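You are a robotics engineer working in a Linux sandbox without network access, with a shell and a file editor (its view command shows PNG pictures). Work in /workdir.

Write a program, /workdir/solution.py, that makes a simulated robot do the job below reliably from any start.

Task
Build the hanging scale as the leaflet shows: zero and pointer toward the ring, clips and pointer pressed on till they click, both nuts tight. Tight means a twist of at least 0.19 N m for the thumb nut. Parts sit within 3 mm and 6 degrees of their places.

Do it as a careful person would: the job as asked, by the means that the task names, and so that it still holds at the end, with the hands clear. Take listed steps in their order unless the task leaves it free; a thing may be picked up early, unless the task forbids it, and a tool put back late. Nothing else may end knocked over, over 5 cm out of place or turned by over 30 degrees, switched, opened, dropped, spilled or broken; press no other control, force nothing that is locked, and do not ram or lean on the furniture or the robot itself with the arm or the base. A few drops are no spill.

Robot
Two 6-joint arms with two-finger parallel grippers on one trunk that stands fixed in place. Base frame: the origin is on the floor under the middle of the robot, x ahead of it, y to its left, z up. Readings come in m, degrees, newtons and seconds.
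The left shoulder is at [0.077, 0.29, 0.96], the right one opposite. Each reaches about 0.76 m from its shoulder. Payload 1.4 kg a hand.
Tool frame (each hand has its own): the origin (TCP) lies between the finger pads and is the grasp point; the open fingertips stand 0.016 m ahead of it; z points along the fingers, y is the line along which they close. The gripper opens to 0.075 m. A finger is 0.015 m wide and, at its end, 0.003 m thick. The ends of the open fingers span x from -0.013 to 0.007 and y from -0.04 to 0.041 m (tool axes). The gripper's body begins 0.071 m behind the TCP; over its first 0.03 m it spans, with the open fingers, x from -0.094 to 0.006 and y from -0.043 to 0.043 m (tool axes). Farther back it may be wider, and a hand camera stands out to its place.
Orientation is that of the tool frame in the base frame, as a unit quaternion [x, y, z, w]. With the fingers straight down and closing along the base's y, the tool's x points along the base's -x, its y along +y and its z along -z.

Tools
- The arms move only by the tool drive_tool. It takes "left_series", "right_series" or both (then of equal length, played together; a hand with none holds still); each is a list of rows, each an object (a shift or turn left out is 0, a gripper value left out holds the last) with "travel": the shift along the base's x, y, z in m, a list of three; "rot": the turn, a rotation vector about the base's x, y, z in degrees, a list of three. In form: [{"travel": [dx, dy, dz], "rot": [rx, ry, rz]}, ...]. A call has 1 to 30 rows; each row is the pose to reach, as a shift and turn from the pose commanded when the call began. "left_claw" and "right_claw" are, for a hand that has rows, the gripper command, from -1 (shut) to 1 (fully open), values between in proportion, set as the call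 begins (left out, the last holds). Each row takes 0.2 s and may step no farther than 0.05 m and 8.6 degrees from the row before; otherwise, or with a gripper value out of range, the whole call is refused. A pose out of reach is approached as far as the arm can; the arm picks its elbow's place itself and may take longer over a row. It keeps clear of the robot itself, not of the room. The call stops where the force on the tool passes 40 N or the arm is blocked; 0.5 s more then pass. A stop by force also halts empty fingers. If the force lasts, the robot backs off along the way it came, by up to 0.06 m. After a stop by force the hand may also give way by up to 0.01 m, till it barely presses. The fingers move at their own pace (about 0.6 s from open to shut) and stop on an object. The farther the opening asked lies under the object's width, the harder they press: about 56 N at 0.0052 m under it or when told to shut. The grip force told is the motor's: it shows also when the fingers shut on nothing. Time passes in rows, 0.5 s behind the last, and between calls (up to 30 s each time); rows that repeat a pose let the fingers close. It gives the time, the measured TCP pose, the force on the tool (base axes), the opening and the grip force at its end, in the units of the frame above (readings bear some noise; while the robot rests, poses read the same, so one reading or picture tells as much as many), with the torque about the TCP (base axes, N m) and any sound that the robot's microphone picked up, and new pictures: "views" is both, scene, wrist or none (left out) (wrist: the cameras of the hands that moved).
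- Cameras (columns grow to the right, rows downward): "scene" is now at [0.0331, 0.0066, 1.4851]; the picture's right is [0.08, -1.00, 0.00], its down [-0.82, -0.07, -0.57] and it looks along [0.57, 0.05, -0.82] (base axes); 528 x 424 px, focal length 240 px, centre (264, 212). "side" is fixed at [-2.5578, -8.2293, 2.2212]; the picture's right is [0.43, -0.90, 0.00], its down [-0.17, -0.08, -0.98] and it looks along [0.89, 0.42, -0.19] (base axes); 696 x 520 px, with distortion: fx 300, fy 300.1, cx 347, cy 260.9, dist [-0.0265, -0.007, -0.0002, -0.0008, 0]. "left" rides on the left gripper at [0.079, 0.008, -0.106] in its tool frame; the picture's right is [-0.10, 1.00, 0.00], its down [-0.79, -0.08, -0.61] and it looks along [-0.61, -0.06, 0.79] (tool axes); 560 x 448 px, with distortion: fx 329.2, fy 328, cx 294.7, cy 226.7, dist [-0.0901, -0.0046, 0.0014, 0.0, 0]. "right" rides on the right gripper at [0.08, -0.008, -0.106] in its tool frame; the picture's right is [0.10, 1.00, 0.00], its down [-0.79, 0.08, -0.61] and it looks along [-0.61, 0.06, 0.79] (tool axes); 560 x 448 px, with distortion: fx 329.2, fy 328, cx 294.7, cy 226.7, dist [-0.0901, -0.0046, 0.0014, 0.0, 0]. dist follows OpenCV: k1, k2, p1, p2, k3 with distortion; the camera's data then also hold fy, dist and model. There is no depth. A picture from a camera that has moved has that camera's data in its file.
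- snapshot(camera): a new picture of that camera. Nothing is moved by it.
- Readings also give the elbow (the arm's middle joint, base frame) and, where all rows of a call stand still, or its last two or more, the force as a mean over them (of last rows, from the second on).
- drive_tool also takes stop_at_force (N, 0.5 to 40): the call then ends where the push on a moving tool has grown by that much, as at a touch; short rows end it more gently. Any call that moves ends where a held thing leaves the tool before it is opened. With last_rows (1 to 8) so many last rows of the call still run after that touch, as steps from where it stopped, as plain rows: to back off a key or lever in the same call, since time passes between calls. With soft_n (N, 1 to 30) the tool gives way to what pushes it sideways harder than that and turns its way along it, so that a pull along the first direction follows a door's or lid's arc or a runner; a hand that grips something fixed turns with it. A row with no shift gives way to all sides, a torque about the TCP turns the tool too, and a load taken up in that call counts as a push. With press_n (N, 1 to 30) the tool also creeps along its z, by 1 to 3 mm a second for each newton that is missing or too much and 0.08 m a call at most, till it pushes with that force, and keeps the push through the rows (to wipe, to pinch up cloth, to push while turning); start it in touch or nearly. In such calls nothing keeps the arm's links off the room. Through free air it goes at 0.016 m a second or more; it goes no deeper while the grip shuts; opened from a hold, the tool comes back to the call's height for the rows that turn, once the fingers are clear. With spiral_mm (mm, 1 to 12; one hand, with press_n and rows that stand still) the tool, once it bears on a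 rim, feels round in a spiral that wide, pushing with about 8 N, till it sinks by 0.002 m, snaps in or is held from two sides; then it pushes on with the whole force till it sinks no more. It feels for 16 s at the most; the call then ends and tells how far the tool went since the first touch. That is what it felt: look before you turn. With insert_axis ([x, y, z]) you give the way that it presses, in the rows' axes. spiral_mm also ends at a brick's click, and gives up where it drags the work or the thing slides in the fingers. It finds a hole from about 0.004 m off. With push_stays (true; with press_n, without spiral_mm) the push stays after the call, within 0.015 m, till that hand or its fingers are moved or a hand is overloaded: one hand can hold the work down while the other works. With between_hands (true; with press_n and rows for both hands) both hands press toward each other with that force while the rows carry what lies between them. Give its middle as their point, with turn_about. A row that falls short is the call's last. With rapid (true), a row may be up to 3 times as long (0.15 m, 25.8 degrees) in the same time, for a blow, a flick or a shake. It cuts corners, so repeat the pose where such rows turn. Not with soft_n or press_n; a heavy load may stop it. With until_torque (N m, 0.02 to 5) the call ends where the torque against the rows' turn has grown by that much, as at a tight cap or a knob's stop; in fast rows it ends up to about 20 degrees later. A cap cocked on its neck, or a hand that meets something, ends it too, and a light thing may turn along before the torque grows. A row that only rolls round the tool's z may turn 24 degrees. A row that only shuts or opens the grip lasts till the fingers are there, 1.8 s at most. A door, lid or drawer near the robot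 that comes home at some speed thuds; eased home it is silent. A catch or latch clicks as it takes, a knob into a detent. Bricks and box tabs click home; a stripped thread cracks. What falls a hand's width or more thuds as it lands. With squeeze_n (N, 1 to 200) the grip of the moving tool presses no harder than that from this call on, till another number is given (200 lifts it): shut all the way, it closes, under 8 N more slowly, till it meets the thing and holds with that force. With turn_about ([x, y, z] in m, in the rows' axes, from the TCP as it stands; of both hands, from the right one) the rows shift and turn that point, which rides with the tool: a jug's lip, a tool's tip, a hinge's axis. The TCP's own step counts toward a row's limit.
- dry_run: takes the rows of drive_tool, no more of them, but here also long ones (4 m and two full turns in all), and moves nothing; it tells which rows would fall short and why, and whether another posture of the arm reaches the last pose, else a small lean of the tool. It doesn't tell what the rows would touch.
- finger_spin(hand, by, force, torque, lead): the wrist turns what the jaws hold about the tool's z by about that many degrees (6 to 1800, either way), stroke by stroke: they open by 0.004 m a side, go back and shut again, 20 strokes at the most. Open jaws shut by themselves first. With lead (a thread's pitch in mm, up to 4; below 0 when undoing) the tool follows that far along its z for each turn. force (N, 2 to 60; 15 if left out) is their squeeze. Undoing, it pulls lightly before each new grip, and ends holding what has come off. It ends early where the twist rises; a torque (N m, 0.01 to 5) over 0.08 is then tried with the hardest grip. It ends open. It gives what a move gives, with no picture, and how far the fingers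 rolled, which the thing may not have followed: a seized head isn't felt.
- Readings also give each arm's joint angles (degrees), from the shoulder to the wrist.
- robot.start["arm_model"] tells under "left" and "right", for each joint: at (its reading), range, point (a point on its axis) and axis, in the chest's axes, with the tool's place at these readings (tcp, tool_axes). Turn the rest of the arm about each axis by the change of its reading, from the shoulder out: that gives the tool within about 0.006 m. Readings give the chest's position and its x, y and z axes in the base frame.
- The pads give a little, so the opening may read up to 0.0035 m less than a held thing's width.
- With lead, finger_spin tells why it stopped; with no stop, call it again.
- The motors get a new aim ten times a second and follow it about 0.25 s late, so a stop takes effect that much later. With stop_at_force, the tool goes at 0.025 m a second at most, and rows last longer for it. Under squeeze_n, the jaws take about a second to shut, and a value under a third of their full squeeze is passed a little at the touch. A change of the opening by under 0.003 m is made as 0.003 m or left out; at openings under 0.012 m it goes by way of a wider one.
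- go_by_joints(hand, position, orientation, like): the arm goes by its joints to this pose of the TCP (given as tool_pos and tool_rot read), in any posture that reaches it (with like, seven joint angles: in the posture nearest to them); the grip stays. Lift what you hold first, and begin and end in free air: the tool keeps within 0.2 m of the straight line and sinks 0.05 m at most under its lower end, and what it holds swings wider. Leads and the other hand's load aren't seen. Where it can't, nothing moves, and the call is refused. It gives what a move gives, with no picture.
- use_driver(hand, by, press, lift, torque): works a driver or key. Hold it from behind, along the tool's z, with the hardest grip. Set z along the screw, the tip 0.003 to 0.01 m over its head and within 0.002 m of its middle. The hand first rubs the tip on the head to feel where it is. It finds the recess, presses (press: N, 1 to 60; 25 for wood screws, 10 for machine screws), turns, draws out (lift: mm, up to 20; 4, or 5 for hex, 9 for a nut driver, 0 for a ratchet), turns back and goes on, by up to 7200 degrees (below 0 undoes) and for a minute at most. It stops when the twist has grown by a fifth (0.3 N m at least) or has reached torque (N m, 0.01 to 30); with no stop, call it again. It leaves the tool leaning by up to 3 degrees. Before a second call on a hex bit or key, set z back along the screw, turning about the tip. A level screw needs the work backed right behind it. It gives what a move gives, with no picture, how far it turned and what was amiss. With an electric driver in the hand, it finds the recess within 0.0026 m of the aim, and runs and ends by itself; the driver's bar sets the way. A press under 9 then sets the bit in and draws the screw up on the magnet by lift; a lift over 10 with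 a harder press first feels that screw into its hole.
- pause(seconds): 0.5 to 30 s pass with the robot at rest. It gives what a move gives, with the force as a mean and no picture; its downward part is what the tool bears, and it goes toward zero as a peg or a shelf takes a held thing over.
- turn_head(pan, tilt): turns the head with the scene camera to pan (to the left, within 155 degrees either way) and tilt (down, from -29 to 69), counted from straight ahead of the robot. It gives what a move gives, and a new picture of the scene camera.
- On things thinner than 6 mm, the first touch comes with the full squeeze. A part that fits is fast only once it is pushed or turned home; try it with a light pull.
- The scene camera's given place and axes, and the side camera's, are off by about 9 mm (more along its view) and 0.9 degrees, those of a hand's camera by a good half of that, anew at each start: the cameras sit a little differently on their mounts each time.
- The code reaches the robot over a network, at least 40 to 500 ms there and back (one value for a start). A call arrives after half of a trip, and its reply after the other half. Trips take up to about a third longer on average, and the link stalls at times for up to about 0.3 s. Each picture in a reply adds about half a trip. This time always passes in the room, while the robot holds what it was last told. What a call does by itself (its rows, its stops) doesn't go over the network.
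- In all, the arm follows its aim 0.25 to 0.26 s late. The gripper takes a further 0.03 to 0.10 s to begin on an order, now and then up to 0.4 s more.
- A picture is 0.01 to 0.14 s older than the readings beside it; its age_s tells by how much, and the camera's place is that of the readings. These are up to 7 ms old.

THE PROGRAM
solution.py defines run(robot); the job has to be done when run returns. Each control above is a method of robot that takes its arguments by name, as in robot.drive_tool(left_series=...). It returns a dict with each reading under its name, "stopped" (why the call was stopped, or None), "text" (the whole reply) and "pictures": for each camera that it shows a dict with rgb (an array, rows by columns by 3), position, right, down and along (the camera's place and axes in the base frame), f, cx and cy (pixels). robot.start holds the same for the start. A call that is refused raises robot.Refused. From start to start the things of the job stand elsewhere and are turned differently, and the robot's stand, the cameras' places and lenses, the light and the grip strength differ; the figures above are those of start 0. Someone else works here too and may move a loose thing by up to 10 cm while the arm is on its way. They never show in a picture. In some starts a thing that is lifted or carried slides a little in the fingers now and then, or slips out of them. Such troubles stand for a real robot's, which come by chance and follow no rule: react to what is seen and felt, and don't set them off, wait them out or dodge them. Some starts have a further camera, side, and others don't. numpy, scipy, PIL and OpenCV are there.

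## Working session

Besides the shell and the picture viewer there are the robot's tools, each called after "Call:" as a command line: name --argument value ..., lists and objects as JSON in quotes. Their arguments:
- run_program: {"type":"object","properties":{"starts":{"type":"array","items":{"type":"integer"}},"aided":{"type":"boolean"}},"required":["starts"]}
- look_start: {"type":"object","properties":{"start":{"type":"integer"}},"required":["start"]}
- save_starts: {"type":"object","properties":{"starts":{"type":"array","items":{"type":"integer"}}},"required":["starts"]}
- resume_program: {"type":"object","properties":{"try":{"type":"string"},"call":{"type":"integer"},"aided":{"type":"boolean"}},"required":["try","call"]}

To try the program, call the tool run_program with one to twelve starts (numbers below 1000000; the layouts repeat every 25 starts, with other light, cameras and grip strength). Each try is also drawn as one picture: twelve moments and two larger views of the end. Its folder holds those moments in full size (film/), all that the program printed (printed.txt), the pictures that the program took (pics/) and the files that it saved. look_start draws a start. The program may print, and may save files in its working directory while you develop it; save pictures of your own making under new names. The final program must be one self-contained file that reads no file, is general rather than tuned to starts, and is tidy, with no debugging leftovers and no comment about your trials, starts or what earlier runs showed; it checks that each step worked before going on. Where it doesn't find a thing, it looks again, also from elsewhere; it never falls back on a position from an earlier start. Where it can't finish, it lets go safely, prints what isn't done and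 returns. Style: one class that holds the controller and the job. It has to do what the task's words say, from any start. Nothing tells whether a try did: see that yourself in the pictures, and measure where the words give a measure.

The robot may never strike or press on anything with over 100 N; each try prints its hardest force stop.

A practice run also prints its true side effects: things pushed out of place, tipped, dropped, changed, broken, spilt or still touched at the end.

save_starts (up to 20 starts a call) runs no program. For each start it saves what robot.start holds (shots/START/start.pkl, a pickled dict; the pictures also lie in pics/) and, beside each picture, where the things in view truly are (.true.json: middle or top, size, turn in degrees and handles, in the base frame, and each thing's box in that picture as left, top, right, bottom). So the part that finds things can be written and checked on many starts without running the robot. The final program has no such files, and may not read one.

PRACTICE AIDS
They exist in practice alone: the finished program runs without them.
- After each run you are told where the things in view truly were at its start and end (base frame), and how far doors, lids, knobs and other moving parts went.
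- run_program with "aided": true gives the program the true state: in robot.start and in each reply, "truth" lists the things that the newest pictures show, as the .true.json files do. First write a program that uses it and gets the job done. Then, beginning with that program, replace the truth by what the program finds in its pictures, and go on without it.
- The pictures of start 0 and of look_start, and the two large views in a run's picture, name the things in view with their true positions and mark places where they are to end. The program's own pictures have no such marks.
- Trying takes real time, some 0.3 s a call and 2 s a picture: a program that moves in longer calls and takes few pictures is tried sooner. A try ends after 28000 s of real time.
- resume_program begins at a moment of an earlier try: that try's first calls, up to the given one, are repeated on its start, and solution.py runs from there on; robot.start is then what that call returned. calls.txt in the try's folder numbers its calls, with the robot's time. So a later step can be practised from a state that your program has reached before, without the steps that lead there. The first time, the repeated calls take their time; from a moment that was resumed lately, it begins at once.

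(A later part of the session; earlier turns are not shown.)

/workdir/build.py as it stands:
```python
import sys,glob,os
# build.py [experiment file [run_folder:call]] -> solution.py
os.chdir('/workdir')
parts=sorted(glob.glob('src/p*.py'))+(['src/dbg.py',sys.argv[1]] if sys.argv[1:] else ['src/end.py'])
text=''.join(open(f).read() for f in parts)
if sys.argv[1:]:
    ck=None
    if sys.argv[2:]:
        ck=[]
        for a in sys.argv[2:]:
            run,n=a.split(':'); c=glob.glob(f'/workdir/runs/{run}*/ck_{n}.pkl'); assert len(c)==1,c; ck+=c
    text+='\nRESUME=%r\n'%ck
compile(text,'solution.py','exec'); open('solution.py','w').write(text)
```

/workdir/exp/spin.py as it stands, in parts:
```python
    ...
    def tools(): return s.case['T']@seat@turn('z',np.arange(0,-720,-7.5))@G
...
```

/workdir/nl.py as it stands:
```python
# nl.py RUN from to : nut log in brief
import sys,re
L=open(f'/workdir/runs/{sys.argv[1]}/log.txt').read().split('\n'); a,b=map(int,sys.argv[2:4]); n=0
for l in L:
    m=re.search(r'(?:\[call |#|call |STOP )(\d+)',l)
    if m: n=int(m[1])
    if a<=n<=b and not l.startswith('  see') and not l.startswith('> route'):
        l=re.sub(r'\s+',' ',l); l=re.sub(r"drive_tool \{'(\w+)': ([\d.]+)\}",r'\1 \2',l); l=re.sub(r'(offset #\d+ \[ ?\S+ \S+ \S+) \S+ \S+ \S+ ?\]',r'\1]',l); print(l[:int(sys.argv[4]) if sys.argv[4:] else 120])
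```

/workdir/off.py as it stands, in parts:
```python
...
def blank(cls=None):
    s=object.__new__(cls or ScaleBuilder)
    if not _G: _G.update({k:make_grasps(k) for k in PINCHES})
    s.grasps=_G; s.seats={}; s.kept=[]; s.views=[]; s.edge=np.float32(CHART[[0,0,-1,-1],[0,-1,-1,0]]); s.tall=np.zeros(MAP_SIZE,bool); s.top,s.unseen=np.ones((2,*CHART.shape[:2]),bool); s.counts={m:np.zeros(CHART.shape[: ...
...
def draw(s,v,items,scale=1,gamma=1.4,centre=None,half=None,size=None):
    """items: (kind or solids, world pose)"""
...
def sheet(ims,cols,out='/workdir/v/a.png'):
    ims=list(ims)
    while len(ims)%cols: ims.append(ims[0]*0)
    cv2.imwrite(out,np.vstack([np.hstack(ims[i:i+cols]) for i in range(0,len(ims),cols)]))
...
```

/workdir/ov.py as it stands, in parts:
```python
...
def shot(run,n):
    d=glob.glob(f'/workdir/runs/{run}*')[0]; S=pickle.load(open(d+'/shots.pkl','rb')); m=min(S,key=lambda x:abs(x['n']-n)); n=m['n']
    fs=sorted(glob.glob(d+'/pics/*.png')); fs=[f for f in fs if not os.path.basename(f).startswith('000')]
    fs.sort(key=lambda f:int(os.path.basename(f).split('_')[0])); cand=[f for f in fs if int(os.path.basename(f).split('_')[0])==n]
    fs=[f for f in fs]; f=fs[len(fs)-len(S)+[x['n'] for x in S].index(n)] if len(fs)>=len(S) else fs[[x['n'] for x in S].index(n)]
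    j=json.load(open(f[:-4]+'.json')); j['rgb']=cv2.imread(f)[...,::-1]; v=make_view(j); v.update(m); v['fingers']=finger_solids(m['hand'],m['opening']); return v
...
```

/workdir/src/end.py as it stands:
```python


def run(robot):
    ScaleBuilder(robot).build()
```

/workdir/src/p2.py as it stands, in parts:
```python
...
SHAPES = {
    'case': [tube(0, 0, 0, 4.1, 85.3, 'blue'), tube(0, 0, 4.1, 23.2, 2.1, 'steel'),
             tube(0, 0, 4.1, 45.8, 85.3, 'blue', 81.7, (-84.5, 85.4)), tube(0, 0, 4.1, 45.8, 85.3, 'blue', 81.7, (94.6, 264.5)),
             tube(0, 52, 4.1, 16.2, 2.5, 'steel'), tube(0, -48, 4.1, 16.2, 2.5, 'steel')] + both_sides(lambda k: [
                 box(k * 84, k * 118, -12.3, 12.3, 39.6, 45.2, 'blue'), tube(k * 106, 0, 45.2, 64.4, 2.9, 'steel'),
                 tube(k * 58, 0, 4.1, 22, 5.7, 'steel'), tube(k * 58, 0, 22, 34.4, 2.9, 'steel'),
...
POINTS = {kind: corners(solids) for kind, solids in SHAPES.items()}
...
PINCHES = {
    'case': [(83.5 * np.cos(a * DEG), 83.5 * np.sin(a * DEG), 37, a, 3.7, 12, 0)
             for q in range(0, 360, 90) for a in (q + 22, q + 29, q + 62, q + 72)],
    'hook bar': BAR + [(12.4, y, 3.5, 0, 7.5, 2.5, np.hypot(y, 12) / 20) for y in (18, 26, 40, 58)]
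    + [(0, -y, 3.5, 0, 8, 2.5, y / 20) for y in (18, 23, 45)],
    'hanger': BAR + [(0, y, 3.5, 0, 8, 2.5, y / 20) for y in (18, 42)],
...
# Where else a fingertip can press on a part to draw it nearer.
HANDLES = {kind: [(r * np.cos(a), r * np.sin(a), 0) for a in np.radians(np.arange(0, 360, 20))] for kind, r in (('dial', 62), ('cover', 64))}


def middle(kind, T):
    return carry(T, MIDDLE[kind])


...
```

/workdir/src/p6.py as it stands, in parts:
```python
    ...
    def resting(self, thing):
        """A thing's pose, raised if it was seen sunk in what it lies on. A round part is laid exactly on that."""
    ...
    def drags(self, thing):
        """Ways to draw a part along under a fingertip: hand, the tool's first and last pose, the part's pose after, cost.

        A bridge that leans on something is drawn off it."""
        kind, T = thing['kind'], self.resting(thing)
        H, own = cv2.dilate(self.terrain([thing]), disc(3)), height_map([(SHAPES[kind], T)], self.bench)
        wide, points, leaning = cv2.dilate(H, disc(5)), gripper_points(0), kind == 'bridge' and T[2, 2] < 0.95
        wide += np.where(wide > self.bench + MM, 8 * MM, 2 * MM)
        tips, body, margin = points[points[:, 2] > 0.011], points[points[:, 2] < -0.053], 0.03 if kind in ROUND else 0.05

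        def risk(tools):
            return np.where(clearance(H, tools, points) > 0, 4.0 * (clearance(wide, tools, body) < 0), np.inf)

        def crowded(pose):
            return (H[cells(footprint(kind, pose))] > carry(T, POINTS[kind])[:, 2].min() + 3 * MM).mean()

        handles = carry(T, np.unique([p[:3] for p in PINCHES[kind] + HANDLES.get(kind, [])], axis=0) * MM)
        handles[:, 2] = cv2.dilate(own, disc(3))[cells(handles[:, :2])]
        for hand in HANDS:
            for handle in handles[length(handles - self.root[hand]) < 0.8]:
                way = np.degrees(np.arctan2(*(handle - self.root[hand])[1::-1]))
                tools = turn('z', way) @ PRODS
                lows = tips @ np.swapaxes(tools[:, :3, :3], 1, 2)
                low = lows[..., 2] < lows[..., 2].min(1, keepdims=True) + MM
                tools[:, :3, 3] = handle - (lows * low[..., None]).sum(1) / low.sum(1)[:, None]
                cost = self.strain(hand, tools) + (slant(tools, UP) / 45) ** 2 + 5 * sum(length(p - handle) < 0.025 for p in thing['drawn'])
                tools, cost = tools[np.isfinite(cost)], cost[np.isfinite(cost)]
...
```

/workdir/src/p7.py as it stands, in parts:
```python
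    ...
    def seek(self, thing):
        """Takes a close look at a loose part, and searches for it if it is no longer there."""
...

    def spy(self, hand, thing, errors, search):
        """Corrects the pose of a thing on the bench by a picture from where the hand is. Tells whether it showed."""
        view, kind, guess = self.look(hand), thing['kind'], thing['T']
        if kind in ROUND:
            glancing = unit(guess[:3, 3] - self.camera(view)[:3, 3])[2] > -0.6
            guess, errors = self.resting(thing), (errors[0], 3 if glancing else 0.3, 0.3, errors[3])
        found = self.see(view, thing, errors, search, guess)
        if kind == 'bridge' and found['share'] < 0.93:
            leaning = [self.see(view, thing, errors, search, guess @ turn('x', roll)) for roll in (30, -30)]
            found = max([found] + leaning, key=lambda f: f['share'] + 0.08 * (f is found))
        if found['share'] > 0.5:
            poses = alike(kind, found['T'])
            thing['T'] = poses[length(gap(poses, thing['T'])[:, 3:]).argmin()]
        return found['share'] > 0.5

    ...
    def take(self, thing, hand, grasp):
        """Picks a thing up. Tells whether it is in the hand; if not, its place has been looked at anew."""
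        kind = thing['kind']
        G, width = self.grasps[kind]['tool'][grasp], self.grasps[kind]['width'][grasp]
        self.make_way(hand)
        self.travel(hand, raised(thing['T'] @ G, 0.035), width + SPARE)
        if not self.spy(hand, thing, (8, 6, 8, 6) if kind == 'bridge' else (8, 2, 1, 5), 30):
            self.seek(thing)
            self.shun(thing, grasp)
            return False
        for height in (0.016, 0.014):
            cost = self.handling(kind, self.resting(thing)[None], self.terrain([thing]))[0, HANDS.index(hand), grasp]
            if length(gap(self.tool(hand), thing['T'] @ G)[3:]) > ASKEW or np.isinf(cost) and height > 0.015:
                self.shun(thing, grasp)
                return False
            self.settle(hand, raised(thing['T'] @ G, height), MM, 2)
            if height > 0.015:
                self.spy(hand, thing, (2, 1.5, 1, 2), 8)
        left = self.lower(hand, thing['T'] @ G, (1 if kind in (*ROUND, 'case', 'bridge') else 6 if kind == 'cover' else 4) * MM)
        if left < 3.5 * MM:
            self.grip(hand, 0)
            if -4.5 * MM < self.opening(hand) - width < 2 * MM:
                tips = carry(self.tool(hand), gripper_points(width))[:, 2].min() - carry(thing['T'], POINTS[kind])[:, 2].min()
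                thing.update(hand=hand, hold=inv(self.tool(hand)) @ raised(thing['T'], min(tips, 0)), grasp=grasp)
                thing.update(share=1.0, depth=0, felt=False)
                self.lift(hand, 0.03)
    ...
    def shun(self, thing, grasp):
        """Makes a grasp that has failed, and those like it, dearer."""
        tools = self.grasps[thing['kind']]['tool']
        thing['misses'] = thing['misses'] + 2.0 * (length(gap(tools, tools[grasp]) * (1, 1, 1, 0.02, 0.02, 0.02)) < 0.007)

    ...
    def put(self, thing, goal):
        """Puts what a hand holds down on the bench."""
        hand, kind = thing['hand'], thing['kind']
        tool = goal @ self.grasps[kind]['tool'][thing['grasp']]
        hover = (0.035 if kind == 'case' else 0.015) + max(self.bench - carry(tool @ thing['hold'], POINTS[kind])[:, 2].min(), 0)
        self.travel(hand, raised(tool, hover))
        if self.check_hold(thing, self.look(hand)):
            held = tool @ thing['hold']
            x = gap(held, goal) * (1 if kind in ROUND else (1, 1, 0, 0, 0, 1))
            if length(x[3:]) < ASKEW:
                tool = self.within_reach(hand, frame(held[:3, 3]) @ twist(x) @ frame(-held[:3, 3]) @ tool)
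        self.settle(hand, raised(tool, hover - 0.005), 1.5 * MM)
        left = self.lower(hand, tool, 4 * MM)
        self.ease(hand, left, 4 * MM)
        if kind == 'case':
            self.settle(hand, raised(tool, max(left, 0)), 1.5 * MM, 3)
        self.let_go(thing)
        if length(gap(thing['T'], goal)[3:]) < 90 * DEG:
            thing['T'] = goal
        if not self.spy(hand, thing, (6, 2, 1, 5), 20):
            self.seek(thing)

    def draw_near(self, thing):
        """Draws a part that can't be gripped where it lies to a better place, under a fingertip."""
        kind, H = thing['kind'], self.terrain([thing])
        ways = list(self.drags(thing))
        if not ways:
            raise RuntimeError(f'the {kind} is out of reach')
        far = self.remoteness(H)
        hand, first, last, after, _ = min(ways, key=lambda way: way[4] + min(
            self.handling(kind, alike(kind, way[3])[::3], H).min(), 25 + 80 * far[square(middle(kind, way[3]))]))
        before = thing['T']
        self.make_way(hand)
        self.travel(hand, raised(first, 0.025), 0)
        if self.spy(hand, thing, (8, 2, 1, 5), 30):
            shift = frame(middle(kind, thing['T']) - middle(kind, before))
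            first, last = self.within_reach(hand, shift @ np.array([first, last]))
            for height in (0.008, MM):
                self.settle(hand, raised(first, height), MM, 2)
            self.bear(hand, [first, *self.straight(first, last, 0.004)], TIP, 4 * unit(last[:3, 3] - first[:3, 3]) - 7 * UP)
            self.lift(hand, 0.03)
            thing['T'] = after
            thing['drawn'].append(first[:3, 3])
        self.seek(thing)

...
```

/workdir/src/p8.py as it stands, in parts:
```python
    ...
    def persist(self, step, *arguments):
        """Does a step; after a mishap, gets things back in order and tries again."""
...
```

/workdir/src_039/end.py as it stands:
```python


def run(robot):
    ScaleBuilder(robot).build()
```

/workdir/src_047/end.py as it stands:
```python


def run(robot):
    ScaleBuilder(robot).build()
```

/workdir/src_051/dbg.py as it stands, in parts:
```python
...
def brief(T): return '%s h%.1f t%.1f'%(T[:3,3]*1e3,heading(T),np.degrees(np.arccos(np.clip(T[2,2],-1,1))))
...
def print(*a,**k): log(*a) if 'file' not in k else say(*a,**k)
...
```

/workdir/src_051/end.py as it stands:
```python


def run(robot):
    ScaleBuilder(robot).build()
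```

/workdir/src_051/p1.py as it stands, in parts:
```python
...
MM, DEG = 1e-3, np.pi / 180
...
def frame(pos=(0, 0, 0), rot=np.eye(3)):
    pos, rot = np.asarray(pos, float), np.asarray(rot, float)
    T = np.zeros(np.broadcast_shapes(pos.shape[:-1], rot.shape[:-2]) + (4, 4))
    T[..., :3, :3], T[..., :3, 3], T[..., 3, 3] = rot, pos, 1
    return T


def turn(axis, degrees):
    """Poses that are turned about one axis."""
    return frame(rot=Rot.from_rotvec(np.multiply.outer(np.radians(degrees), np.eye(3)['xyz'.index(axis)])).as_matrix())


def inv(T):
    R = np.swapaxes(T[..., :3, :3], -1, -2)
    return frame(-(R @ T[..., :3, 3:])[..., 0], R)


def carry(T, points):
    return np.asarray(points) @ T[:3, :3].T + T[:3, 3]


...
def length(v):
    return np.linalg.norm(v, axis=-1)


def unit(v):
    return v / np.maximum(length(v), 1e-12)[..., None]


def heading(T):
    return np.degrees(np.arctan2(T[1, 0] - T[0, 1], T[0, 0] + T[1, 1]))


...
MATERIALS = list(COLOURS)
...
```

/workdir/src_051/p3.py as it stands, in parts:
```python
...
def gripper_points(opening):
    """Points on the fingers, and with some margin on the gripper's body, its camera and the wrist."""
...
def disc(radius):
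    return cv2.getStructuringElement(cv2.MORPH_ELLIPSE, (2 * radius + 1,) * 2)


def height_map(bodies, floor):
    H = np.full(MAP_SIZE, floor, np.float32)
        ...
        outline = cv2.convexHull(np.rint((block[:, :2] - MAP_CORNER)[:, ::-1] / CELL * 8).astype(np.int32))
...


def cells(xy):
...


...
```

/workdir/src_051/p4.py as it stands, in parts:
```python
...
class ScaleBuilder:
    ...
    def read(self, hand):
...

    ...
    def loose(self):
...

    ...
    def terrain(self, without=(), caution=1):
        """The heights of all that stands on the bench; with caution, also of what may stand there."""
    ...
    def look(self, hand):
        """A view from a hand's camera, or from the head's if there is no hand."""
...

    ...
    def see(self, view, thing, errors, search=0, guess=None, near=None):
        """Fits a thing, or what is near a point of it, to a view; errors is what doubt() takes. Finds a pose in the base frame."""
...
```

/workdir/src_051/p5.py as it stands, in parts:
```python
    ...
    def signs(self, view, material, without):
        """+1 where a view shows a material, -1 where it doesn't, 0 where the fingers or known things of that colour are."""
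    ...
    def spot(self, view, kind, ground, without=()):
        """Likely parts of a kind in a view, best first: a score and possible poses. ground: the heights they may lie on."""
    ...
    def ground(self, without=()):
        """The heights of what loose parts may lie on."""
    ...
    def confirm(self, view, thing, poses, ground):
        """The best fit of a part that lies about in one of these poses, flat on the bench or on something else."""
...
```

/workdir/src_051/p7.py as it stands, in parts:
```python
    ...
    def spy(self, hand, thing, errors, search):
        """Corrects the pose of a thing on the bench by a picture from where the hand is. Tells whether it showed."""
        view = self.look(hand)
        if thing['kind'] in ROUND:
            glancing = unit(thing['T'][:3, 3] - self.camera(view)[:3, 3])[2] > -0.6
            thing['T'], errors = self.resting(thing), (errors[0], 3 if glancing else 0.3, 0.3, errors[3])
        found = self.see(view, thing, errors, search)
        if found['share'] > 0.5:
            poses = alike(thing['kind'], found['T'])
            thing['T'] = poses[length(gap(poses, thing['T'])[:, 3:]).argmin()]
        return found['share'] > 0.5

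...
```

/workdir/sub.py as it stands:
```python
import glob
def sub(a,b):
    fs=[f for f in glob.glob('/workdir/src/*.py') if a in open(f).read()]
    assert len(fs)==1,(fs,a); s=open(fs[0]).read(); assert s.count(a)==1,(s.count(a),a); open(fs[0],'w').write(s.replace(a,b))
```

```bash
cd /workdir && python - <<'EOF'
from sub import sub
sub('''for kind, r in (('dial', 62), ('cover', 64))}
''','''for kind, r in (('dial', 62), ('cover', 64))}
EYES = np.array([(0, 50, 0), (0, -50, 0)]) * MM  # a spring rolls under a fingertip, unless that presses an eye flat
''')
sub('''        H, own = cv2.dilate(self.terrain([thing]), disc(3)), height_map([(SHAPES[kind], T)], self.bench)
''','''        H = cv2.dilate(self.terrain([thing]), disc(3))
        own = height_map([(SHAPES[kind][:1 if kind == 'spring' else None], T)], self.bench)
''')
sub('''        handles = carry(T, np.unique([p[:3] for p in PINCHES[kind] + HANDLES.get(kind, [])], axis=0) * MM)
        handles[:, 2] = cv2.dilate(own, disc(3))[cells(handles[:, :2])]
''','''        handles = carry(T, EYES if kind == 'spring' else np.unique([p[:3] for p in PINCHES[kind] + HANDLES.get(kind, [])], axis=0) * MM)
        handles[:, 2] = np.maximum(cv2.dilate(own, disc(3)), self.ground() + 1.5 * MM)[cells(handles[:, :2])]
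''')
sub('''    def spy(self, hand, thing, errors, search):
        """Corrects the pose of a thing on the bench by a picture from where the hand is. Tells whether it showed."""
        view, kind, guess = self.look(hand), thing['kind'], thing['T']
''','''    def spy(self, view, thing, errors, search):
        """Corrects the pose of a thing on the bench by a close view. Tells whether it showed."""
        kind, guess = thing['kind'], thing['T']
''')
sub('''        if not self.spy(hand, thing, (8, 6, 8, 6) if kind == 'bridge' else (8, 2, 1, 5), 30):
            self.seek(thing)
            self.shun(thing, grasp)
            return False
''','''        view = self.look(hand)
        if not self.spy(view, thing, (8, 6, 8, 6) if kind == 'bridge' else (8, 2, 1, 5), 30):
            self.seek(thing)
            self.shun(thing, grasp)
            return False
        if kind == 'spring' and max(self.see(view, thing, (1, 0.5, 0.3, 0.3), near=eye)['share'] for eye in EYES) < 0.55:
            self.draw_near(thing)  # that lays its eyes flat again
            return False
''')
sub("self.spy(hand, thing, (2, 1.5, 1, 2), 8)","self.spy(self.look(hand), thing, (2, 1.5, 1, 2), 8)")
sub("self.spy(hand, thing, (6, 2, 1, 5), 20)","self.spy(self.look(hand), thing, (6, 2, 1, 5), 20)")
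sub('''        if self.spy(hand, thing, (8, 2, 1, 5), 30):
            shift = frame(middle(kind, thing['T']) - middle(kind, before))
''','''        if self.spy(self.look(hand), thing, (8, 2, 1, 5), 30):
            shift = frame(carry(thing['T'] @ inv(before), first[:3, 3]) - first[:3, 3])
''')
EOF
cat > exp/spr.py <<'EOF'
def experiment(s):
    t=[t for t in s.loose() if t['kind']=='spring'][0]; s.seek(t); s.verbose=True
    s.persist(s.do_step,'spring',1)
EOF
grep -n "^CELL\|CELL =" src/*.py; python build.py exp/spr.py 051_start125:316
```

```text
src/p3.py:77:CELL, MAP_CORNER, MAP_SIZE = 1.5 * MM, np.array([-0.2, -0.95]), (900, 1270)
```

Call:
resume_program --try "runs/051_start125" --call 316 --aided true

```text
start 125: the program ran to its end; ended at 786 s after 143 calls; force stops 0; side effects: none; picture: runs/052_start125/film.png
truly, at the start (base frame, m): ring hanger middle [0.416, -0.203, 0.748], turned 169.0 degrees; hook bar middle [0.584, -0.107, 0.748], turned -85.0 degrees; coil spring middle [0.441, 0.048, 0.746], turned -1.0 degrees; coil spring middle [0.728, 0.085, 0.746], turned 120.0 degrees; brass pinion middle [0.47, 0.295, 0.778], turned -90.0 degrees; bearing bridge middle [0.456, 0.444, 0.76], turned -92.0 degrees; scale dial middle [0.685, -0.309, 0.745], turned 174.0 degrees; glazed cover middle [0.717, 0.446, 0.755], turned 55.0 degrees; scale pointer middle [0.468, -0.356, 0.746], turned -115.0 degrees; push clip middle [0.358, 0.332, 0.746], turned -82.0 degrees; thumb nut middle [0.372, 0.186, 0.753], turned 129.0 degrees; thumb nut middle [0.392, 0.029, 0.753], turned 124.0 degrees; scale case middle [0.575, 0.1, 0.791], turned -90.0 degrees
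truly, at the end (base frame, m): ring hanger middle [0.455, -0.052, 0.752], turned -136.0 degrees; hook bar middle [0.347, 0.056, 0.752], turned -135.0 degrees; coil spring middle [0.416, 0.036, 0.753], turned 46.0 degrees; coil spring middle [0.366, -0.012, 0.753], turned 45.0 degrees; bearing bridge middle [0.456, 0.444, 0.76], turned -92.0 degrees; scale dial middle [0.685, -0.309, 0.745], turned 174.0 degrees; glazed cover middle [0.717, 0.446, 0.755], turned 55.0 degrees; scale pointer middle [0.468, -0.356, 0.746], turned -115.0 degrees; push clip middle [0.47, 0.582, 0.746], turned -164.0 degrees; scale case middle [0.391, 0.014, 0.773], turned -135.0 degrees
33 views, clock 786 calls 459 cpu 12 MB 167
```

```bash
cd /workdir && python nl.py 052_start125 316 440 130 | grep -v "^ call\|offset" | cut -c1-130; python tr.py 052_start125 spring | head -1
```

```text
> seek spring [call 316]
add spring [731.4 84.2 747.1] h120.0 t0.3 #318
> draw_back [call 318]
> fit_part spring 1 [call 318]
<route inf left 0 tilt 37 from [731.5 84.2 740.9] h120.0 t0.3 to None cpu 0.0
<route inf left 0 tilt 37 from [731.5 84.2 740.9] h120.0 t0.3 to None cpu 0.0
<route inf left 0 tilt 37 from [731.5 84.2 740.9] h120.0 t0.3 to None cpu 0.0
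> draw_near spring [call 318]
 bear 325 [ 0.1 4. -7.1] moved [ 0. -0.6 0. -0.4 0.3 0.4] F [-10.9 2.5 2.8] 
> seek spring [call 327]
add spring [739. 155.8 748. ] h129.2 t0.7 #331
<route inf left 0 tilt 38 from [739. 155.8 741.5] h129.2 t0.7 to None cpu 0.0
<route inf left 0 tilt 38 from [739. 155.8 741.5] h129.2 t0.7 to None cpu 0.0
> draw_near spring [call 331]
 bear 338 [-0.6 -4. -7. ] moved [ 1.2 -0.9 2. -0.3 -0.4 -0.2] F [12.2 -3.3 -2.1] 
> seek spring [call 340]
add spring [730.8 89.1 747.1] h133.2 t0.3 #342
<route inf left 0 tilt 38 from [730.8 89.1 741. ] h133.2 t0.3 to None cpu 0.0
<route inf left 0 tilt 38 from [730.8 89.1 741. ] h133.2 t0.3 to None cpu 0.0
> draw_near spring [call 342]
 bear 351 [-0.6 4. -7. ] moved [ 1.1 1.1 -2.4 0.2 0.2 -0. ] F [-0.5 0.2 -0.4] 
> seek spring [call 353]
add spring [709.4 233. 747.1] h142.5 t0.7 #355
<route inf left 0 tilt 38 from [709.4 232.9 741.3] h142.5 t0.7 to None cpu 0.0
<route inf left 0 tilt 38 from [709.4 232.9 741.3] h142.5 t0.7 to None cpu 0.0
> draw_near spring [call 355]
 bear 363 [-3.6 1.7 -7. ] moved [ 1.4 -0.7 -0.9 -0.4 -0.9 0.1] F [ 0.3 0.9 -1.5] 
> seek spring [call 365]
add spring [615.8 283.7 745.5] h12.9 t4.0 #368
<route 13.1 left 11 tilt 49 from [615.7 283.3 743. ] h12.9 t4.0 to [426.2 204.3 740.9] h60.0 t0.0 cpu 0.3
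> take spring [call 368]
> seek spring [call 370]
add spring [616.9 283.8 745.5] h13.8 t3.9 #372
< take False
<route inf left 0 tilt 35 from [616.6 283.5 742.3] h13.8 t3.9 to None cpu 0.0
<route inf left 0 tilt 35 from [616.6 283.5 742.3] h13.8 t3.9 to None cpu 0.0
> draw_near spring [call 372]
 bear 379 [-4. -0.3 -7. ] moved [ 8. 4. -2.4 0.8 -1.9 0.7] F [-4.8 -1. 1.8] 
> seek spring [call 381]
add spring [615. 282.4 746.9] h14.8 t5.1 #387
<route 3.3 left 44 tilt 5 from [615.6 282.4 741.5] h14.8 t5.1 to None cpu 0.0
> take spring [call 387]
> seek spring [call 389]
add spring [610.3 282.4 748.4] h7.7 t3.1 #392
< take False
<route inf left 0 tilt 34 from [610.3 282.1 742.7] h7.7 t3.1 to None cpu 0.0
<route inf left 0 tilt 34 from [610.3 282.1 742.7] h7.7 t3.1 to None cpu 0.0
> draw_near spring [call 392]
 bear 400 [-4. -0.3 -7. ] moved [ 2.7 1.7 -2.5 -0.4 -0.9 0.2] F [ 3.8 -0.2 -3.7] 
> seek spring [call 402]
add spring [611. 282.7 745.4] h4.4 t7.2 #405
<route inf left 0 tilt 31 from [610.9 281.9 745. ] h4.4 t7.2 to None cpu 0.0
<route inf left 0 tilt 31 from [610.9 281.9 745. ] h4.4 t7.2 to None cpu 0.0
> draw_near spring [call 405]
 bear 411 [-4. -0.3 -7. ] moved [ 4.1 -1.5 -0.2 -1.1 -1. 0.1] F [-2.9 -0.9 0.6] 
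> seek spring [call 413]
add spring [556.3 277.4 745.9] h6.6 t4.4 #416
<route 1.8 left 31 tilt 4 from [556.6 277. 743.1] h-173.4 t4.4 to None cpu 0.0
> take spring [call 416]
 lower left -1.9 Fz 1.8
 grip w 11.9
< take True
> insert spring [call 429]
318 spring [416, 36, 753] 46.0 0 | 318 spring [728, 85, 746] 120.0 0 | 329 spring [735, 155, 746] 131.0 45 | 342 spring [727, 89, 746] 134.0 0 | 355 spring [707, 233, 746] 144.0 0 | 368 spring [614, 285, 751] -168.0 8 | 384 spring [608, 284, 753] -168.0 32 | 405 spring [610, 285, 751] -176.0 8 | 416 spring [556, 279, 752] -173.0 9 | 429 spring [557, 279, 782] -173.0 9 | 431 spring [366, -15, 823] 45.0 6 | 433 spring [367, -13, 820] 45.0 6 | 435 spring [367, -11, 769] 44.0 6 | 439 spring [367, -11, 767] 44.0 6 | 443 spring [368, -11, 768] 44.0 6 | 447 spring [366, -10, 768] 45.0 6 | 456 spring [366, -12, 756] 45.0 3 | 459 spring [366, -12, 753] 45.0 0 | 
```

```bash
cd /workdir; cat > exp/spr.py <<'EOF'
def experiment(s):
    t=[t for t in s.loose() if t['kind']=='spring'][0]; t['T']=frame((.669,.251,.741)); s.seek(t); s.verbose=True
    s.persist(s.do_step,'spring',1)
EOF
python build.py exp/spr.py 051_start125:316; grep CHECK runs/051_start121/log.txt
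```

```text
CHECKPOINT survey 78 t=214
CHECKPOINT put  180 t=428
CHECKPOINT insert ('hook bar', 0) 210 t=472
CHECKPOINT insert ('hanger', 0) 269 t=543
CHECKPOINT insert ('spring', 0) 294 t=579
CHECKPOINT insert ('spring', 1) 326 t=617
CHECKPOINT insert ('pinion', 0) 373 t=681
```

Call:
resume_program --try "runs/051_start125" --call 427 --aided true

```text
start 125: the program ran to its end; ended at 1093 s after 162 calls; force stops 0; side effects: none; picture: runs/053_start125/film.png
truly, at the start (base frame, m): ring hanger middle [0.416, -0.203, 0.748], turned 169.0 degrees; hook bar middle [0.584, -0.107, 0.748], turned -85.0 degrees; coil spring middle [0.441, 0.048, 0.746], turned -1.0 degrees; coil spring middle [0.728, 0.085, 0.746], turned 120.0 degrees; brass pinion middle [0.47, 0.295, 0.778], turned -90.0 degrees; bearing bridge middle [0.456, 0.444, 0.76], turned -92.0 degrees; scale dial middle [0.685, -0.309, 0.745], turned 174.0 degrees; glazed cover middle [0.717, 0.446, 0.755], turned 55.0 degrees; scale pointer middle [0.468, -0.356, 0.746], turned -115.0 degrees; push clip middle [0.358, 0.332, 0.746], turned -82.0 degrees; thumb nut middle [0.372, 0.186, 0.753], turned 129.0 degrees; thumb nut middle [0.392, 0.029, 0.753], turned 124.0 degrees; scale case middle [0.575, 0.1, 0.791], turned -90.0 degrees
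truly, at the end (base frame, m): ring hanger middle [0.456, -0.052, 0.752], turned -134.0 degrees; hook bar middle [0.347, 0.056, 0.752], turned -134.0 degrees; coil spring middle [0.416, 0.036, 0.753], turned 46.0 degrees; coil spring middle [0.369, -0.014, 0.753], turned -134.0 degrees; bearing bridge middle [0.456, 0.444, 0.76], turned -92.0 degrees; scale dial middle [0.685, -0.309, 0.745], turned 174.0 degrees; glazed cover middle [0.717, 0.446, 0.755], turned 55.0 degrees; scale pointer middle [0.468, -0.356, 0.746], turned -115.0 degrees; thumb nut middle [0.372, 0.186, 0.753], turned 129.0 degrees; push clip middle [0.47, 0.582, 0.746], turned -164.0 degrees; thumb nut middle [0.429, 0.158, 0.756], turned -2.0 degrees; scale case middle [0.391, 0.014, 0.773], turned -135.0 degrees
60 views, clock 1093 calls 478 cpu 18 MB 199
```

```bash
cd /workdir && python nl.py 053_start125 316 480 130 | grep -v "^ call\|offset\|route inf\|> seek\|^add" | cut -c1-110; python tr.py 053_start125 spring | head -1 | cut -c1-1200; cat > exp/br.py <<'EOF'
def experiment(s):
    s.verbose=True
    s.persist(s.do_step,'bridge',0)
EOF
python build.py exp/br.py 051_start121:373
```

```text
 note 317 left hand out of reach, approached as far as the arm can: row 6 (row 6: joint 4 at its end (1 is at 
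> draw_back [call 323]
> fit_part spring 1 [call 323]
> draw_near spring [call 323]
 bear 331 [-3.7 1.5 -7. ] moved [ 1.4 -0.1 -2.9 -0.1 -0.1 -0.4] F [-1.1 -2. 0.1] 
<route 9.4 left 36 tilt 37 from [671.4 264. 741.2] h40.2 t0.5 to [426.2 204.3 740.9] h60.0 t0.0 cpu 0.3
> take spring [call 335]
> draw_near spring [call 337]
 bear 342 [-4. -0.1 -7. ] moved [ 1.8 1.3 -1.5 0.8 -0.4 -0.1] F [ 1.7 1. -0.2] 
< take False
<route 5.5 left 33 tilt 21 from [622.1 263.3 744.6] h46.5 t6.4 to None cpu 0.0
> take spring [call 438]
 lower left 0.7 Fz 1.7
 grip w 11.5
< take True
> insert spring [call 450]
< insert None
 grip w 19.6
RELEASE spring #478 est [0.5 1.3 0.4] true [0.9 1.7 0.5 0.9 0. ]
< fit_part None
CHECKPOINT insert ('spring', 1) 478 t=1093

318 spring [416, 36, 753] 46.0 0 | 318 spring [669, 251, 747] -9.0 90 | 335 spring [672, 264, 746] -140.0 45 | 345 spring [616, 260, 752] -136.0 10 | 450 spring [620, 261, 787] -136.0 10 | 452 spring [365, -12, 819] -135.0 1 | 454 spring [368, -15, 816] -135.0 0 | 457 spring [368, -11, 762] -134.0 0 | 461 spring [370, -13, 766] -134.0 1 | 468 spring [369, -15, 767] -134.0 1 | 475 spring [369, -14, 753] -134.0 0 | 
```

Call:
resume_program --try "runs/051_start121" --call 373 --aided true

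```text
start 121: the program ran to its end; ended at 752 s after 26 calls; force stops 0; side effects: none; picture: runs/054_start121/film.png
truly, at the start (base frame, m): ring hanger middle [0.467, -0.281, 0.748], turned -87.0 degrees; hook bar middle [0.549, -0.174, 0.748], turned -86.0 degrees; coil spring middle [0.459, 0.047, 0.746], turned -34.0 degrees; coil spring middle [0.419, -0.06, 0.746], turned -118.0 degrees; brass pinion middle [0.47, 0.245, 0.778], turned -90.0 degrees; bearing bridge middle [0.443, 0.344, 0.756], turned -91.0 degrees; scale dial middle [0.634, -0.358, 0.745], turned 178.0 degrees; glazed cover middle [0.725, 0.409, 0.755], turned 52.0 degrees; scale pointer middle [0.404, -0.408, 0.746], turned 137.0 degrees; push clip middle [0.404, 0.355, 0.754], turned 37.0 degrees; thumb nut middle [0.36, 0.254, 0.751], turned -173.0 degrees; push clip middle [0.459, 0.177, 0.746], turned -27.0 degrees; thumb nut middle [0.398, 0.15, 0.753], turned 61.0 degrees; scale case middle [0.575, 0.05, 0.791], turned -90.0 degrees
truly, at the end (base frame, m): ring hanger middle [0.445, -0.026, 0.752], turned -30.0 degrees; hook bar middle [0.368, -0.159, 0.752], turned -30.0 degrees; coil spring middle [0.429, -0.123, 0.753], turned 150.0 degrees; coil spring middle [0.371, -0.088, 0.753], turned -30.0 degrees; brass pinion middle [0.398, -0.106, 0.774], turned 60.0 degrees; bearing bridge middle [0.442, 0.344, 0.756], turned -91.0 degrees; scale dial middle [0.634, -0.358, 0.745], turned 178.0 degrees; glazed cover middle [0.725, 0.409, 0.755], turned 52.0 degrees; scale pointer middle [0.404, -0.408, 0.746], turned 137.0 degrees; push clip middle [0.404, 0.355, 0.754], turned 37.0 degrees; thumb nut middle [0.36, 0.254, 0.751], turned -173.0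 degrees; thumb nut middle [0.398, 0.15, 0.753], turned 61.0 degrees; scale case middle [0.398, -0.106, 0.773], turned -30.0 degrees
ERR RuntimeError('the bridge is out of reach')
7 views, clock 751 calls 399 cpu 4 MB 168
```

```bash
cd /workdir && cut -c1-150 runs/054_start121/log.txt | head -40; cat > t15.py <<'EOF'
# spot + confirm of a kind in given shots
exec(open('/workdir/ov.py').read().split("if __name__")[0])
run,kind=sys.argv[1:3]; ims=[]
for n in sys.argv[3:]:
    v=shot(run,int(n)); s=blank(); h=v['hand']; s.mount={h:v['mount']}; s.camera=lambda v:v['camera']; s.site=1; s.root={'left':np.array([.077,.29,.96]),'right':np.array([.077,-.29,.96])}
    s.things=[dict(kind=k,T=P,hand=None,seat=np.eye(4) if 0 else None) for k,P,hh,se in v['poses']]
    s.bench=[t for t in s.things if t['kind']=='cradle'][0]['T'][2,3]; g=s.ground(); items=[]
    for sc,P in s.spot(v,kind,g)[:2]:
        f=s.confirm(v,dict(kind=kind),P,g); print(v['n'],'score %.2f'%sc,brief(P[0]),'share %.2f'%f['share'],brief(f['T']),'d %.0f'%(1e3*length(v['camera'][:3,3]-f['T'][:3,3]))); items.append((kind,f['T']))
    ims.append(draw(s,v,items[:1],size=400,gamma=1.8))
sheet(ims,4)
EOF
python t15.py 053_start125 spring 345 347 349 351
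```

```text
> draw_back [call 373]
> fit_part bridge 0 [call 373]
> route bridge [call 373]
<route 6.5 left 39 tilt 9 from [441.2 347.1 752. ] h88.6 t2.8 to [414.2  60.3 740.3] h-150.0 t0.0 cpu 0.4
> route bridge [call 373]
<route 6.5 left 39 tilt 9 from [441.2 347.1 752. ] h88.6 t2.8 to [414.2  60.3 740.3] h-150.0 t0.0 cpu 0.4
> take bridge [call 373]
  call 374 drive_tool {'left_claw': -0.17333333333333334} l [441.6 323.1 807.9] F [-0.7 -0.6  1.8] w 31.6 0.0 
  see #375 l bridge 0.86 250 [ 0.7  0.3  0.3 -0.6 -0.5  0.1]
  see #375 l bridge 0.84 246 [ 0.1  0.3 -0.1 -0.2  6.4  0.1]
  see #375 l bridge 0.99 213 [  1.7   0.3   0.7  -1.2 -29.4  -0.3]
< take False
> route bridge [call 375]
<route inf left 0 tilt 42 from [443.  347.4 752.7] h88.6 t32.1 to None cpu 0.0
> route bridge [call 375]
<route inf left 0 tilt 42 from [443.  347.4 752.7] h88.6 t32.1 to None cpu 0.0
> draw_near bridge [call 375]
  call 376 drive_tool {'left_claw': -1.0} l [442.3 400.5 803.1] F [-5.4 -2.3  1.2] w 0.0 43.5 
  see #377 l bridge 0.92 170 [-0.7  0.1 -1.   1.3  0.1  0.4]
  see #377 l bridge 0.65 172 [-2.6 -0.1 -1.5  1.  29.8  0.4]
  see #377 l bridge 0.66 95 [  0.9  -0.2   0.3  -0.6 -29.9  -0.3]
  call 378 drive_tool {} l [442.3 397.6 788.6] F [-0.4  1.1  2.5] w 0.0 43.8 
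  call 379 drive_tool {} l [440.6 397.2 780.4] F [-3.2 -1.   1.9] w 0.0 43.3 
  call 380 drive_tool {} l [442.4 399.  779.9] F [-5.6 -2.2  1.8] w 0.0 44.1 
  call 381 drive_tool {} l [390.3 429.1 778. ] F [ 5.3  2.5 -2.8] w 0.0 43.9 
  bear 381 [-3.4  2.  -7. ] moved [-0.1  0.5 -1.4  0.1  0.2 -0.3] F [ 5.3  2.5 -2.8] 
  call 382 drive_tool {} l [390.7 428.2 807.1] F [ 0.8  0.4 -3.9] w 0.0 43.7 
> seek bridge [call 382]
  call 383 drive_tool {'left_claw': -0.8933333333333333} l [419.  339.3 873.4] F [ 2.3  0.  -2. ] w 4.0 0.0 
add bridge [440.1 348.3 747.6] h87.9 t4.5 #384
> route bridge [call 384]
<route 6.5 left 75 tilt 6 from [440.  348.2 748.7] h-92.1 t4.5 to [414.2  60.3 740.3] h30.0 t0.0 cpu 0.4
> take bridge [call 384]
  call 385 drive_tool {'left_claw': -0.17333333333333334} l [439.9 326.3 805.5] F [-1.1 -0.5  1.6] w 31.0 0.0 
  see #386 l bridge 0.8 173 [ 0.9 -1.6  0.3  1.8 -0.7  0.8]
  see #386 l bridge 1.0 217 [  2.5  -0.6   3.8   1.9 -35.8   1.4]
  see #386 l bridge 0.85 251 [ 0.5 -1.5  0.7  2.1  4.4  0.7]
< take False
> route bridge [call 386]
<route inf left 0 tilt 43 from [442.5 347.5 752.5] h-91.4 t32.1 to None cpu 0.0<string>:1373: RuntimeWarning: overflow encountered in multiply
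Traceback (most recent call last):
  File "/workdir/t15.py", line 10, in <module>
    ims.append(draw(s,v,items[:1],size=400,gamma=1.8))
               ~~~~^^^^^^^^^^^^^^^^^^^^^^^^^^^^^^^^^^
  File "<string>", line 37, in draw
IndexError: list index out of range
```

View /workdir/v/a.png

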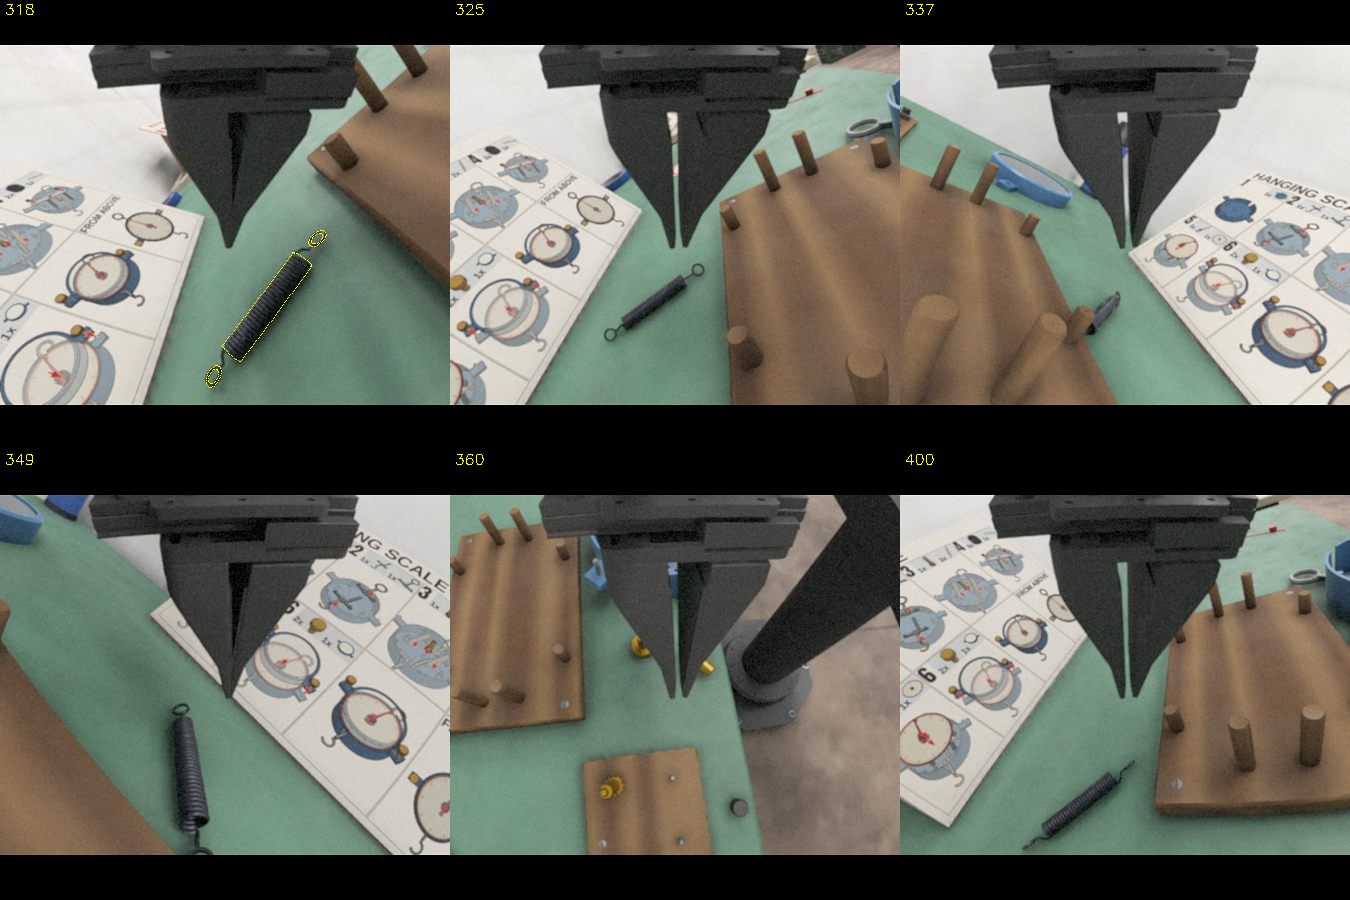

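```bash
cd /workdir && python - <<'EOF'
from sub import sub
sub('''        kind, T = thing['kind'], self.resting(thing)
        H = cv2.dilate(self.terrain([thing]), disc(3))
''','''        kind, T = thing['kind'], self.resting(thing)
        H, slope, leaning = cv2.dilate(self.terrain([thing]), disc(3)), unit(T[:3, 2] * (1, 1, 0) + 1e-9), kind == 'bridge' and T[2, 2] < 0.95
        if leaning:
            T = frame((*middle(kind, T)[:2], carry(T, POINTS[kind])[:, 2].min())) @ turn('z', heading(T))
''')
sub("wide, points, leaning = cv2.dilate(H, disc(5)), gripper_points(0), kind == 'bridge' and T[2, 2] < 0.95","wide, points = cv2.dilate(H, disc(5)), gripper_points(0)")
sub('''                    for n in range(1, 11) if not leaning or unit(step) @ unit(T[:3, 2] * (1, 1, 0)) > 0.85 else ():
''','''                    if leaning and step @ slope > 0.013:
                        yield hand, tools[0], frame(step) @ tools[0], frame(step) @ T, cost[0] + near[0]
                    for n in () if leaning else range(1, 11):
''')
sub("if (leaning or n % 2 == 0) and not crowded(after):","if n % 2 == 0 and not crowded(after):")
sub('''(p[:, :2] ** 2).sum(1).mean()
''','''(p[:, :2] ** 2).sum(1).mean() * (0.25 if kind == 'spring' else 1)
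''')
EOF
python build.py exp/br.py 051_start121:373; sed -i 's/ims.append(draw(s,v,items\[:1\],size=400,gamma=1.8))/ims.append(draw(s,v,items[:1],size=400,gamma=1.8,**({} if items else dict(centre=(280,224),half=224))))/' t15.py; python t15.py 053_start125 spring 345 347 349 351 353 355 357 359 2>&1 | grep -v Warn
```

```text
(no output)
```

View /workdir/v/a.png

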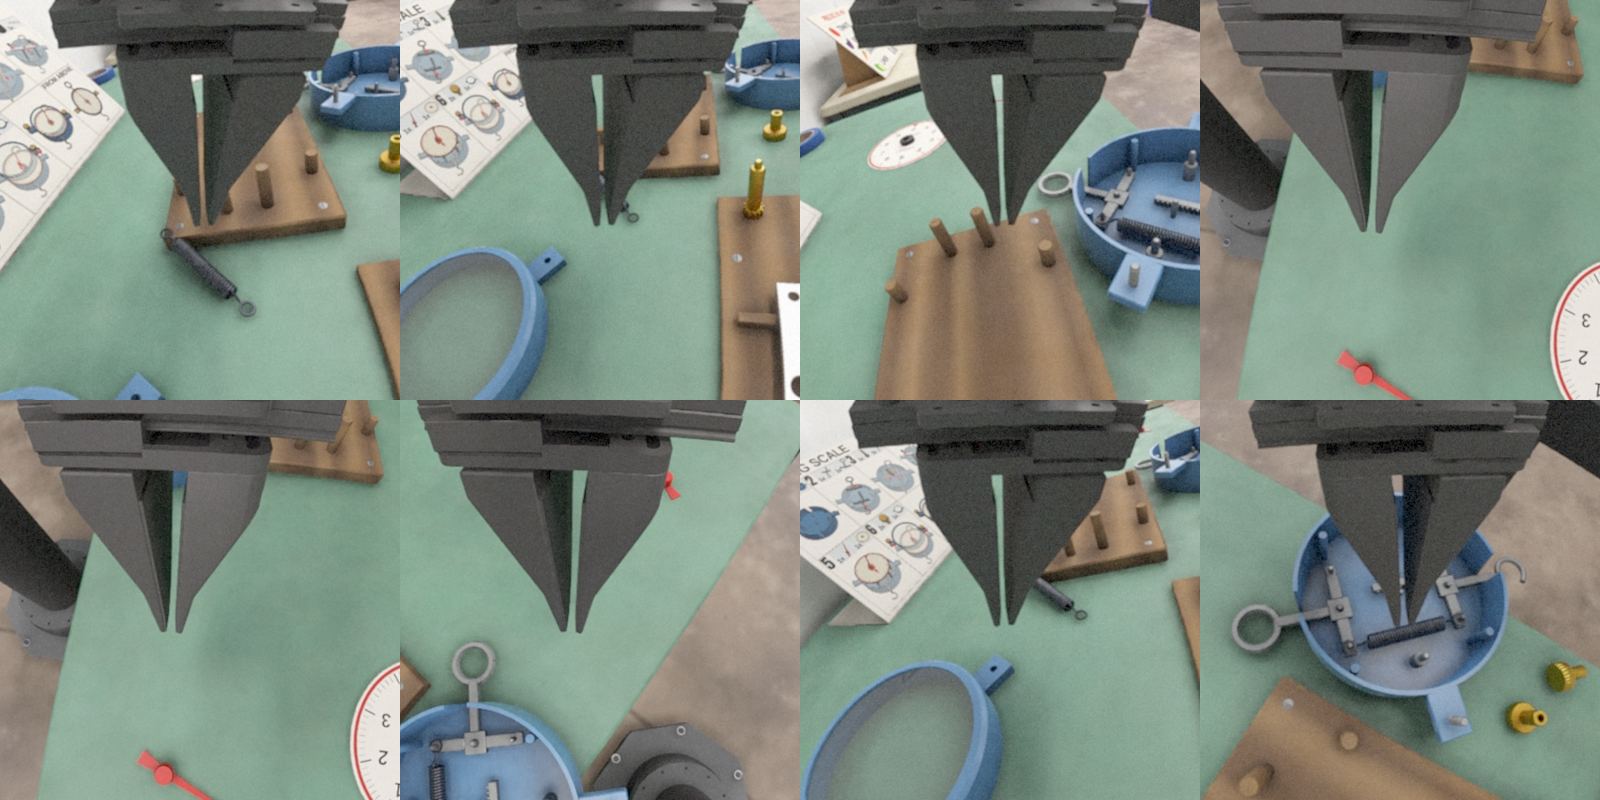

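Call:
resume_program --try "runs/051_start121" --call 373 --aided true

```text
start 121: the program ran to its end; ended at 777 s after 53 calls; force stops 0; side effects: none; picture: runs/055_start121/film.png
truly, at the start (base frame, m): ring hanger middle [0.467, -0.281, 0.748], turned -87.0 degrees; hook bar middle [0.549, -0.174, 0.748], turned -86.0 degrees; coil spring middle [0.459, 0.047, 0.746], turned -34.0 degrees; coil spring middle [0.419, -0.06, 0.746], turned -118.0 degrees; brass pinion middle [0.47, 0.245, 0.778], turned -90.0 degrees; bearing bridge middle [0.443, 0.344, 0.756], turned -91.0 degrees; scale dial middle [0.634, -0.358, 0.745], turned 178.0 degrees; glazed cover middle [0.725, 0.409, 0.755], turned 52.0 degrees; scale pointer middle [0.404, -0.408, 0.746], turned 137.0 degrees; push clip middle [0.404, 0.355, 0.754], turned 37.0 degrees; thumb nut middle [0.36, 0.254, 0.751], turned -173.0 degrees; push clip middle [0.459, 0.177, 0.746], turned -27.0 degrees; thumb nut middle [0.398, 0.15, 0.753], turned 61.0 degrees; scale case middle [0.575, 0.05, 0.791], turned -90.0 degrees
truly, at the end (base frame, m): ring hanger middle [0.445, -0.026, 0.752], turned -30.0 degrees; hook bar middle [0.368, -0.159, 0.752], turned -30.0 degrees; coil spring middle [0.429, -0.123, 0.753], turned 150.0 degrees; coil spring middle [0.371, -0.088, 0.753], turned -30.0 degrees; brass pinion middle [0.398, -0.106, 0.774], turned 60.0 degrees; bearing bridge middle [0.398, -0.106, 0.765], turned -29.0 degrees; scale dial middle [0.634, -0.358, 0.745], turned 178.0 degrees; glazed cover middle [0.725, 0.409, 0.755], turned 52.0 degrees; scale pointer middle [0.404, -0.408, 0.746], turned 137.0 degrees; thumb nut middle [0.36, 0.254, 0.751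], turned -173.0 degrees; push clip middle [0.459, 0.177, 0.746], turned -27.0 degrees; thumb nut middle [0.398, 0.15, 0.753], turned 61.0 degrees; scale case middle [0.398, -0.106, 0.773], turned -30.0 degrees
16 views, clock 776 calls 426 cpu 5 MB 157
```

```bash
cd /workdir; sed -i "s/g=s.ground(); items/s.top[0]=0; g=s.ground(); items/" t15.py; python t15.py 053_start125 spring 345 357 2>&1 | grep -v Warn; cat > t16.py <<'EOF'
exec(open('/workdir/ov.py').read().split("if __name__")[0])
run,kind=sys.argv[1:3]; ims=[]
for n in sys.argv[3:]:
    v=shot(run,int(n)); s=blank(); h=v['hand']; s.mount={h:v['mount']}; s.camera=lambda v:v['camera']
    s.things=[dict(kind=k,T=P,hand=None,seat=None) for k,P,hh,se in v['poses']]
    g=s.signs(v,MATERIALS[SHAPES[kind][0]['material']],[]); im=v['rgb'][...,::-1].copy(); im[g>0]=(0,0,255); im[g==0]//=2; ims.append(im[::-1,::-1])
sheet(ims,2)
EOF
python t16.py 053_start125 spring 345 357
```

```text
345 score 0.54 [617.6 261.9 741.3] h45.0 t0.0 share 0.44 [618.4 262.8 741.2] h45.4 t3.0 d 256
345 score 0.52 [912.3 248.5 741.3] h75.0 t0.0 share 0.47 [911.8 248.6 741. ] h70.5 t0.2 d 437
357 score 0.54 [614.  262.8 741.3] h37.5 t0.0 share 0.75 [613.8 261.4 741.3] h40.6 t3.6 d 327
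357 score 0.49 [478.   47.9 741.3] h15.0 t0.0 share 0.43 [474.8  49.9 737.8] h17.7 t2.9 d 504
```

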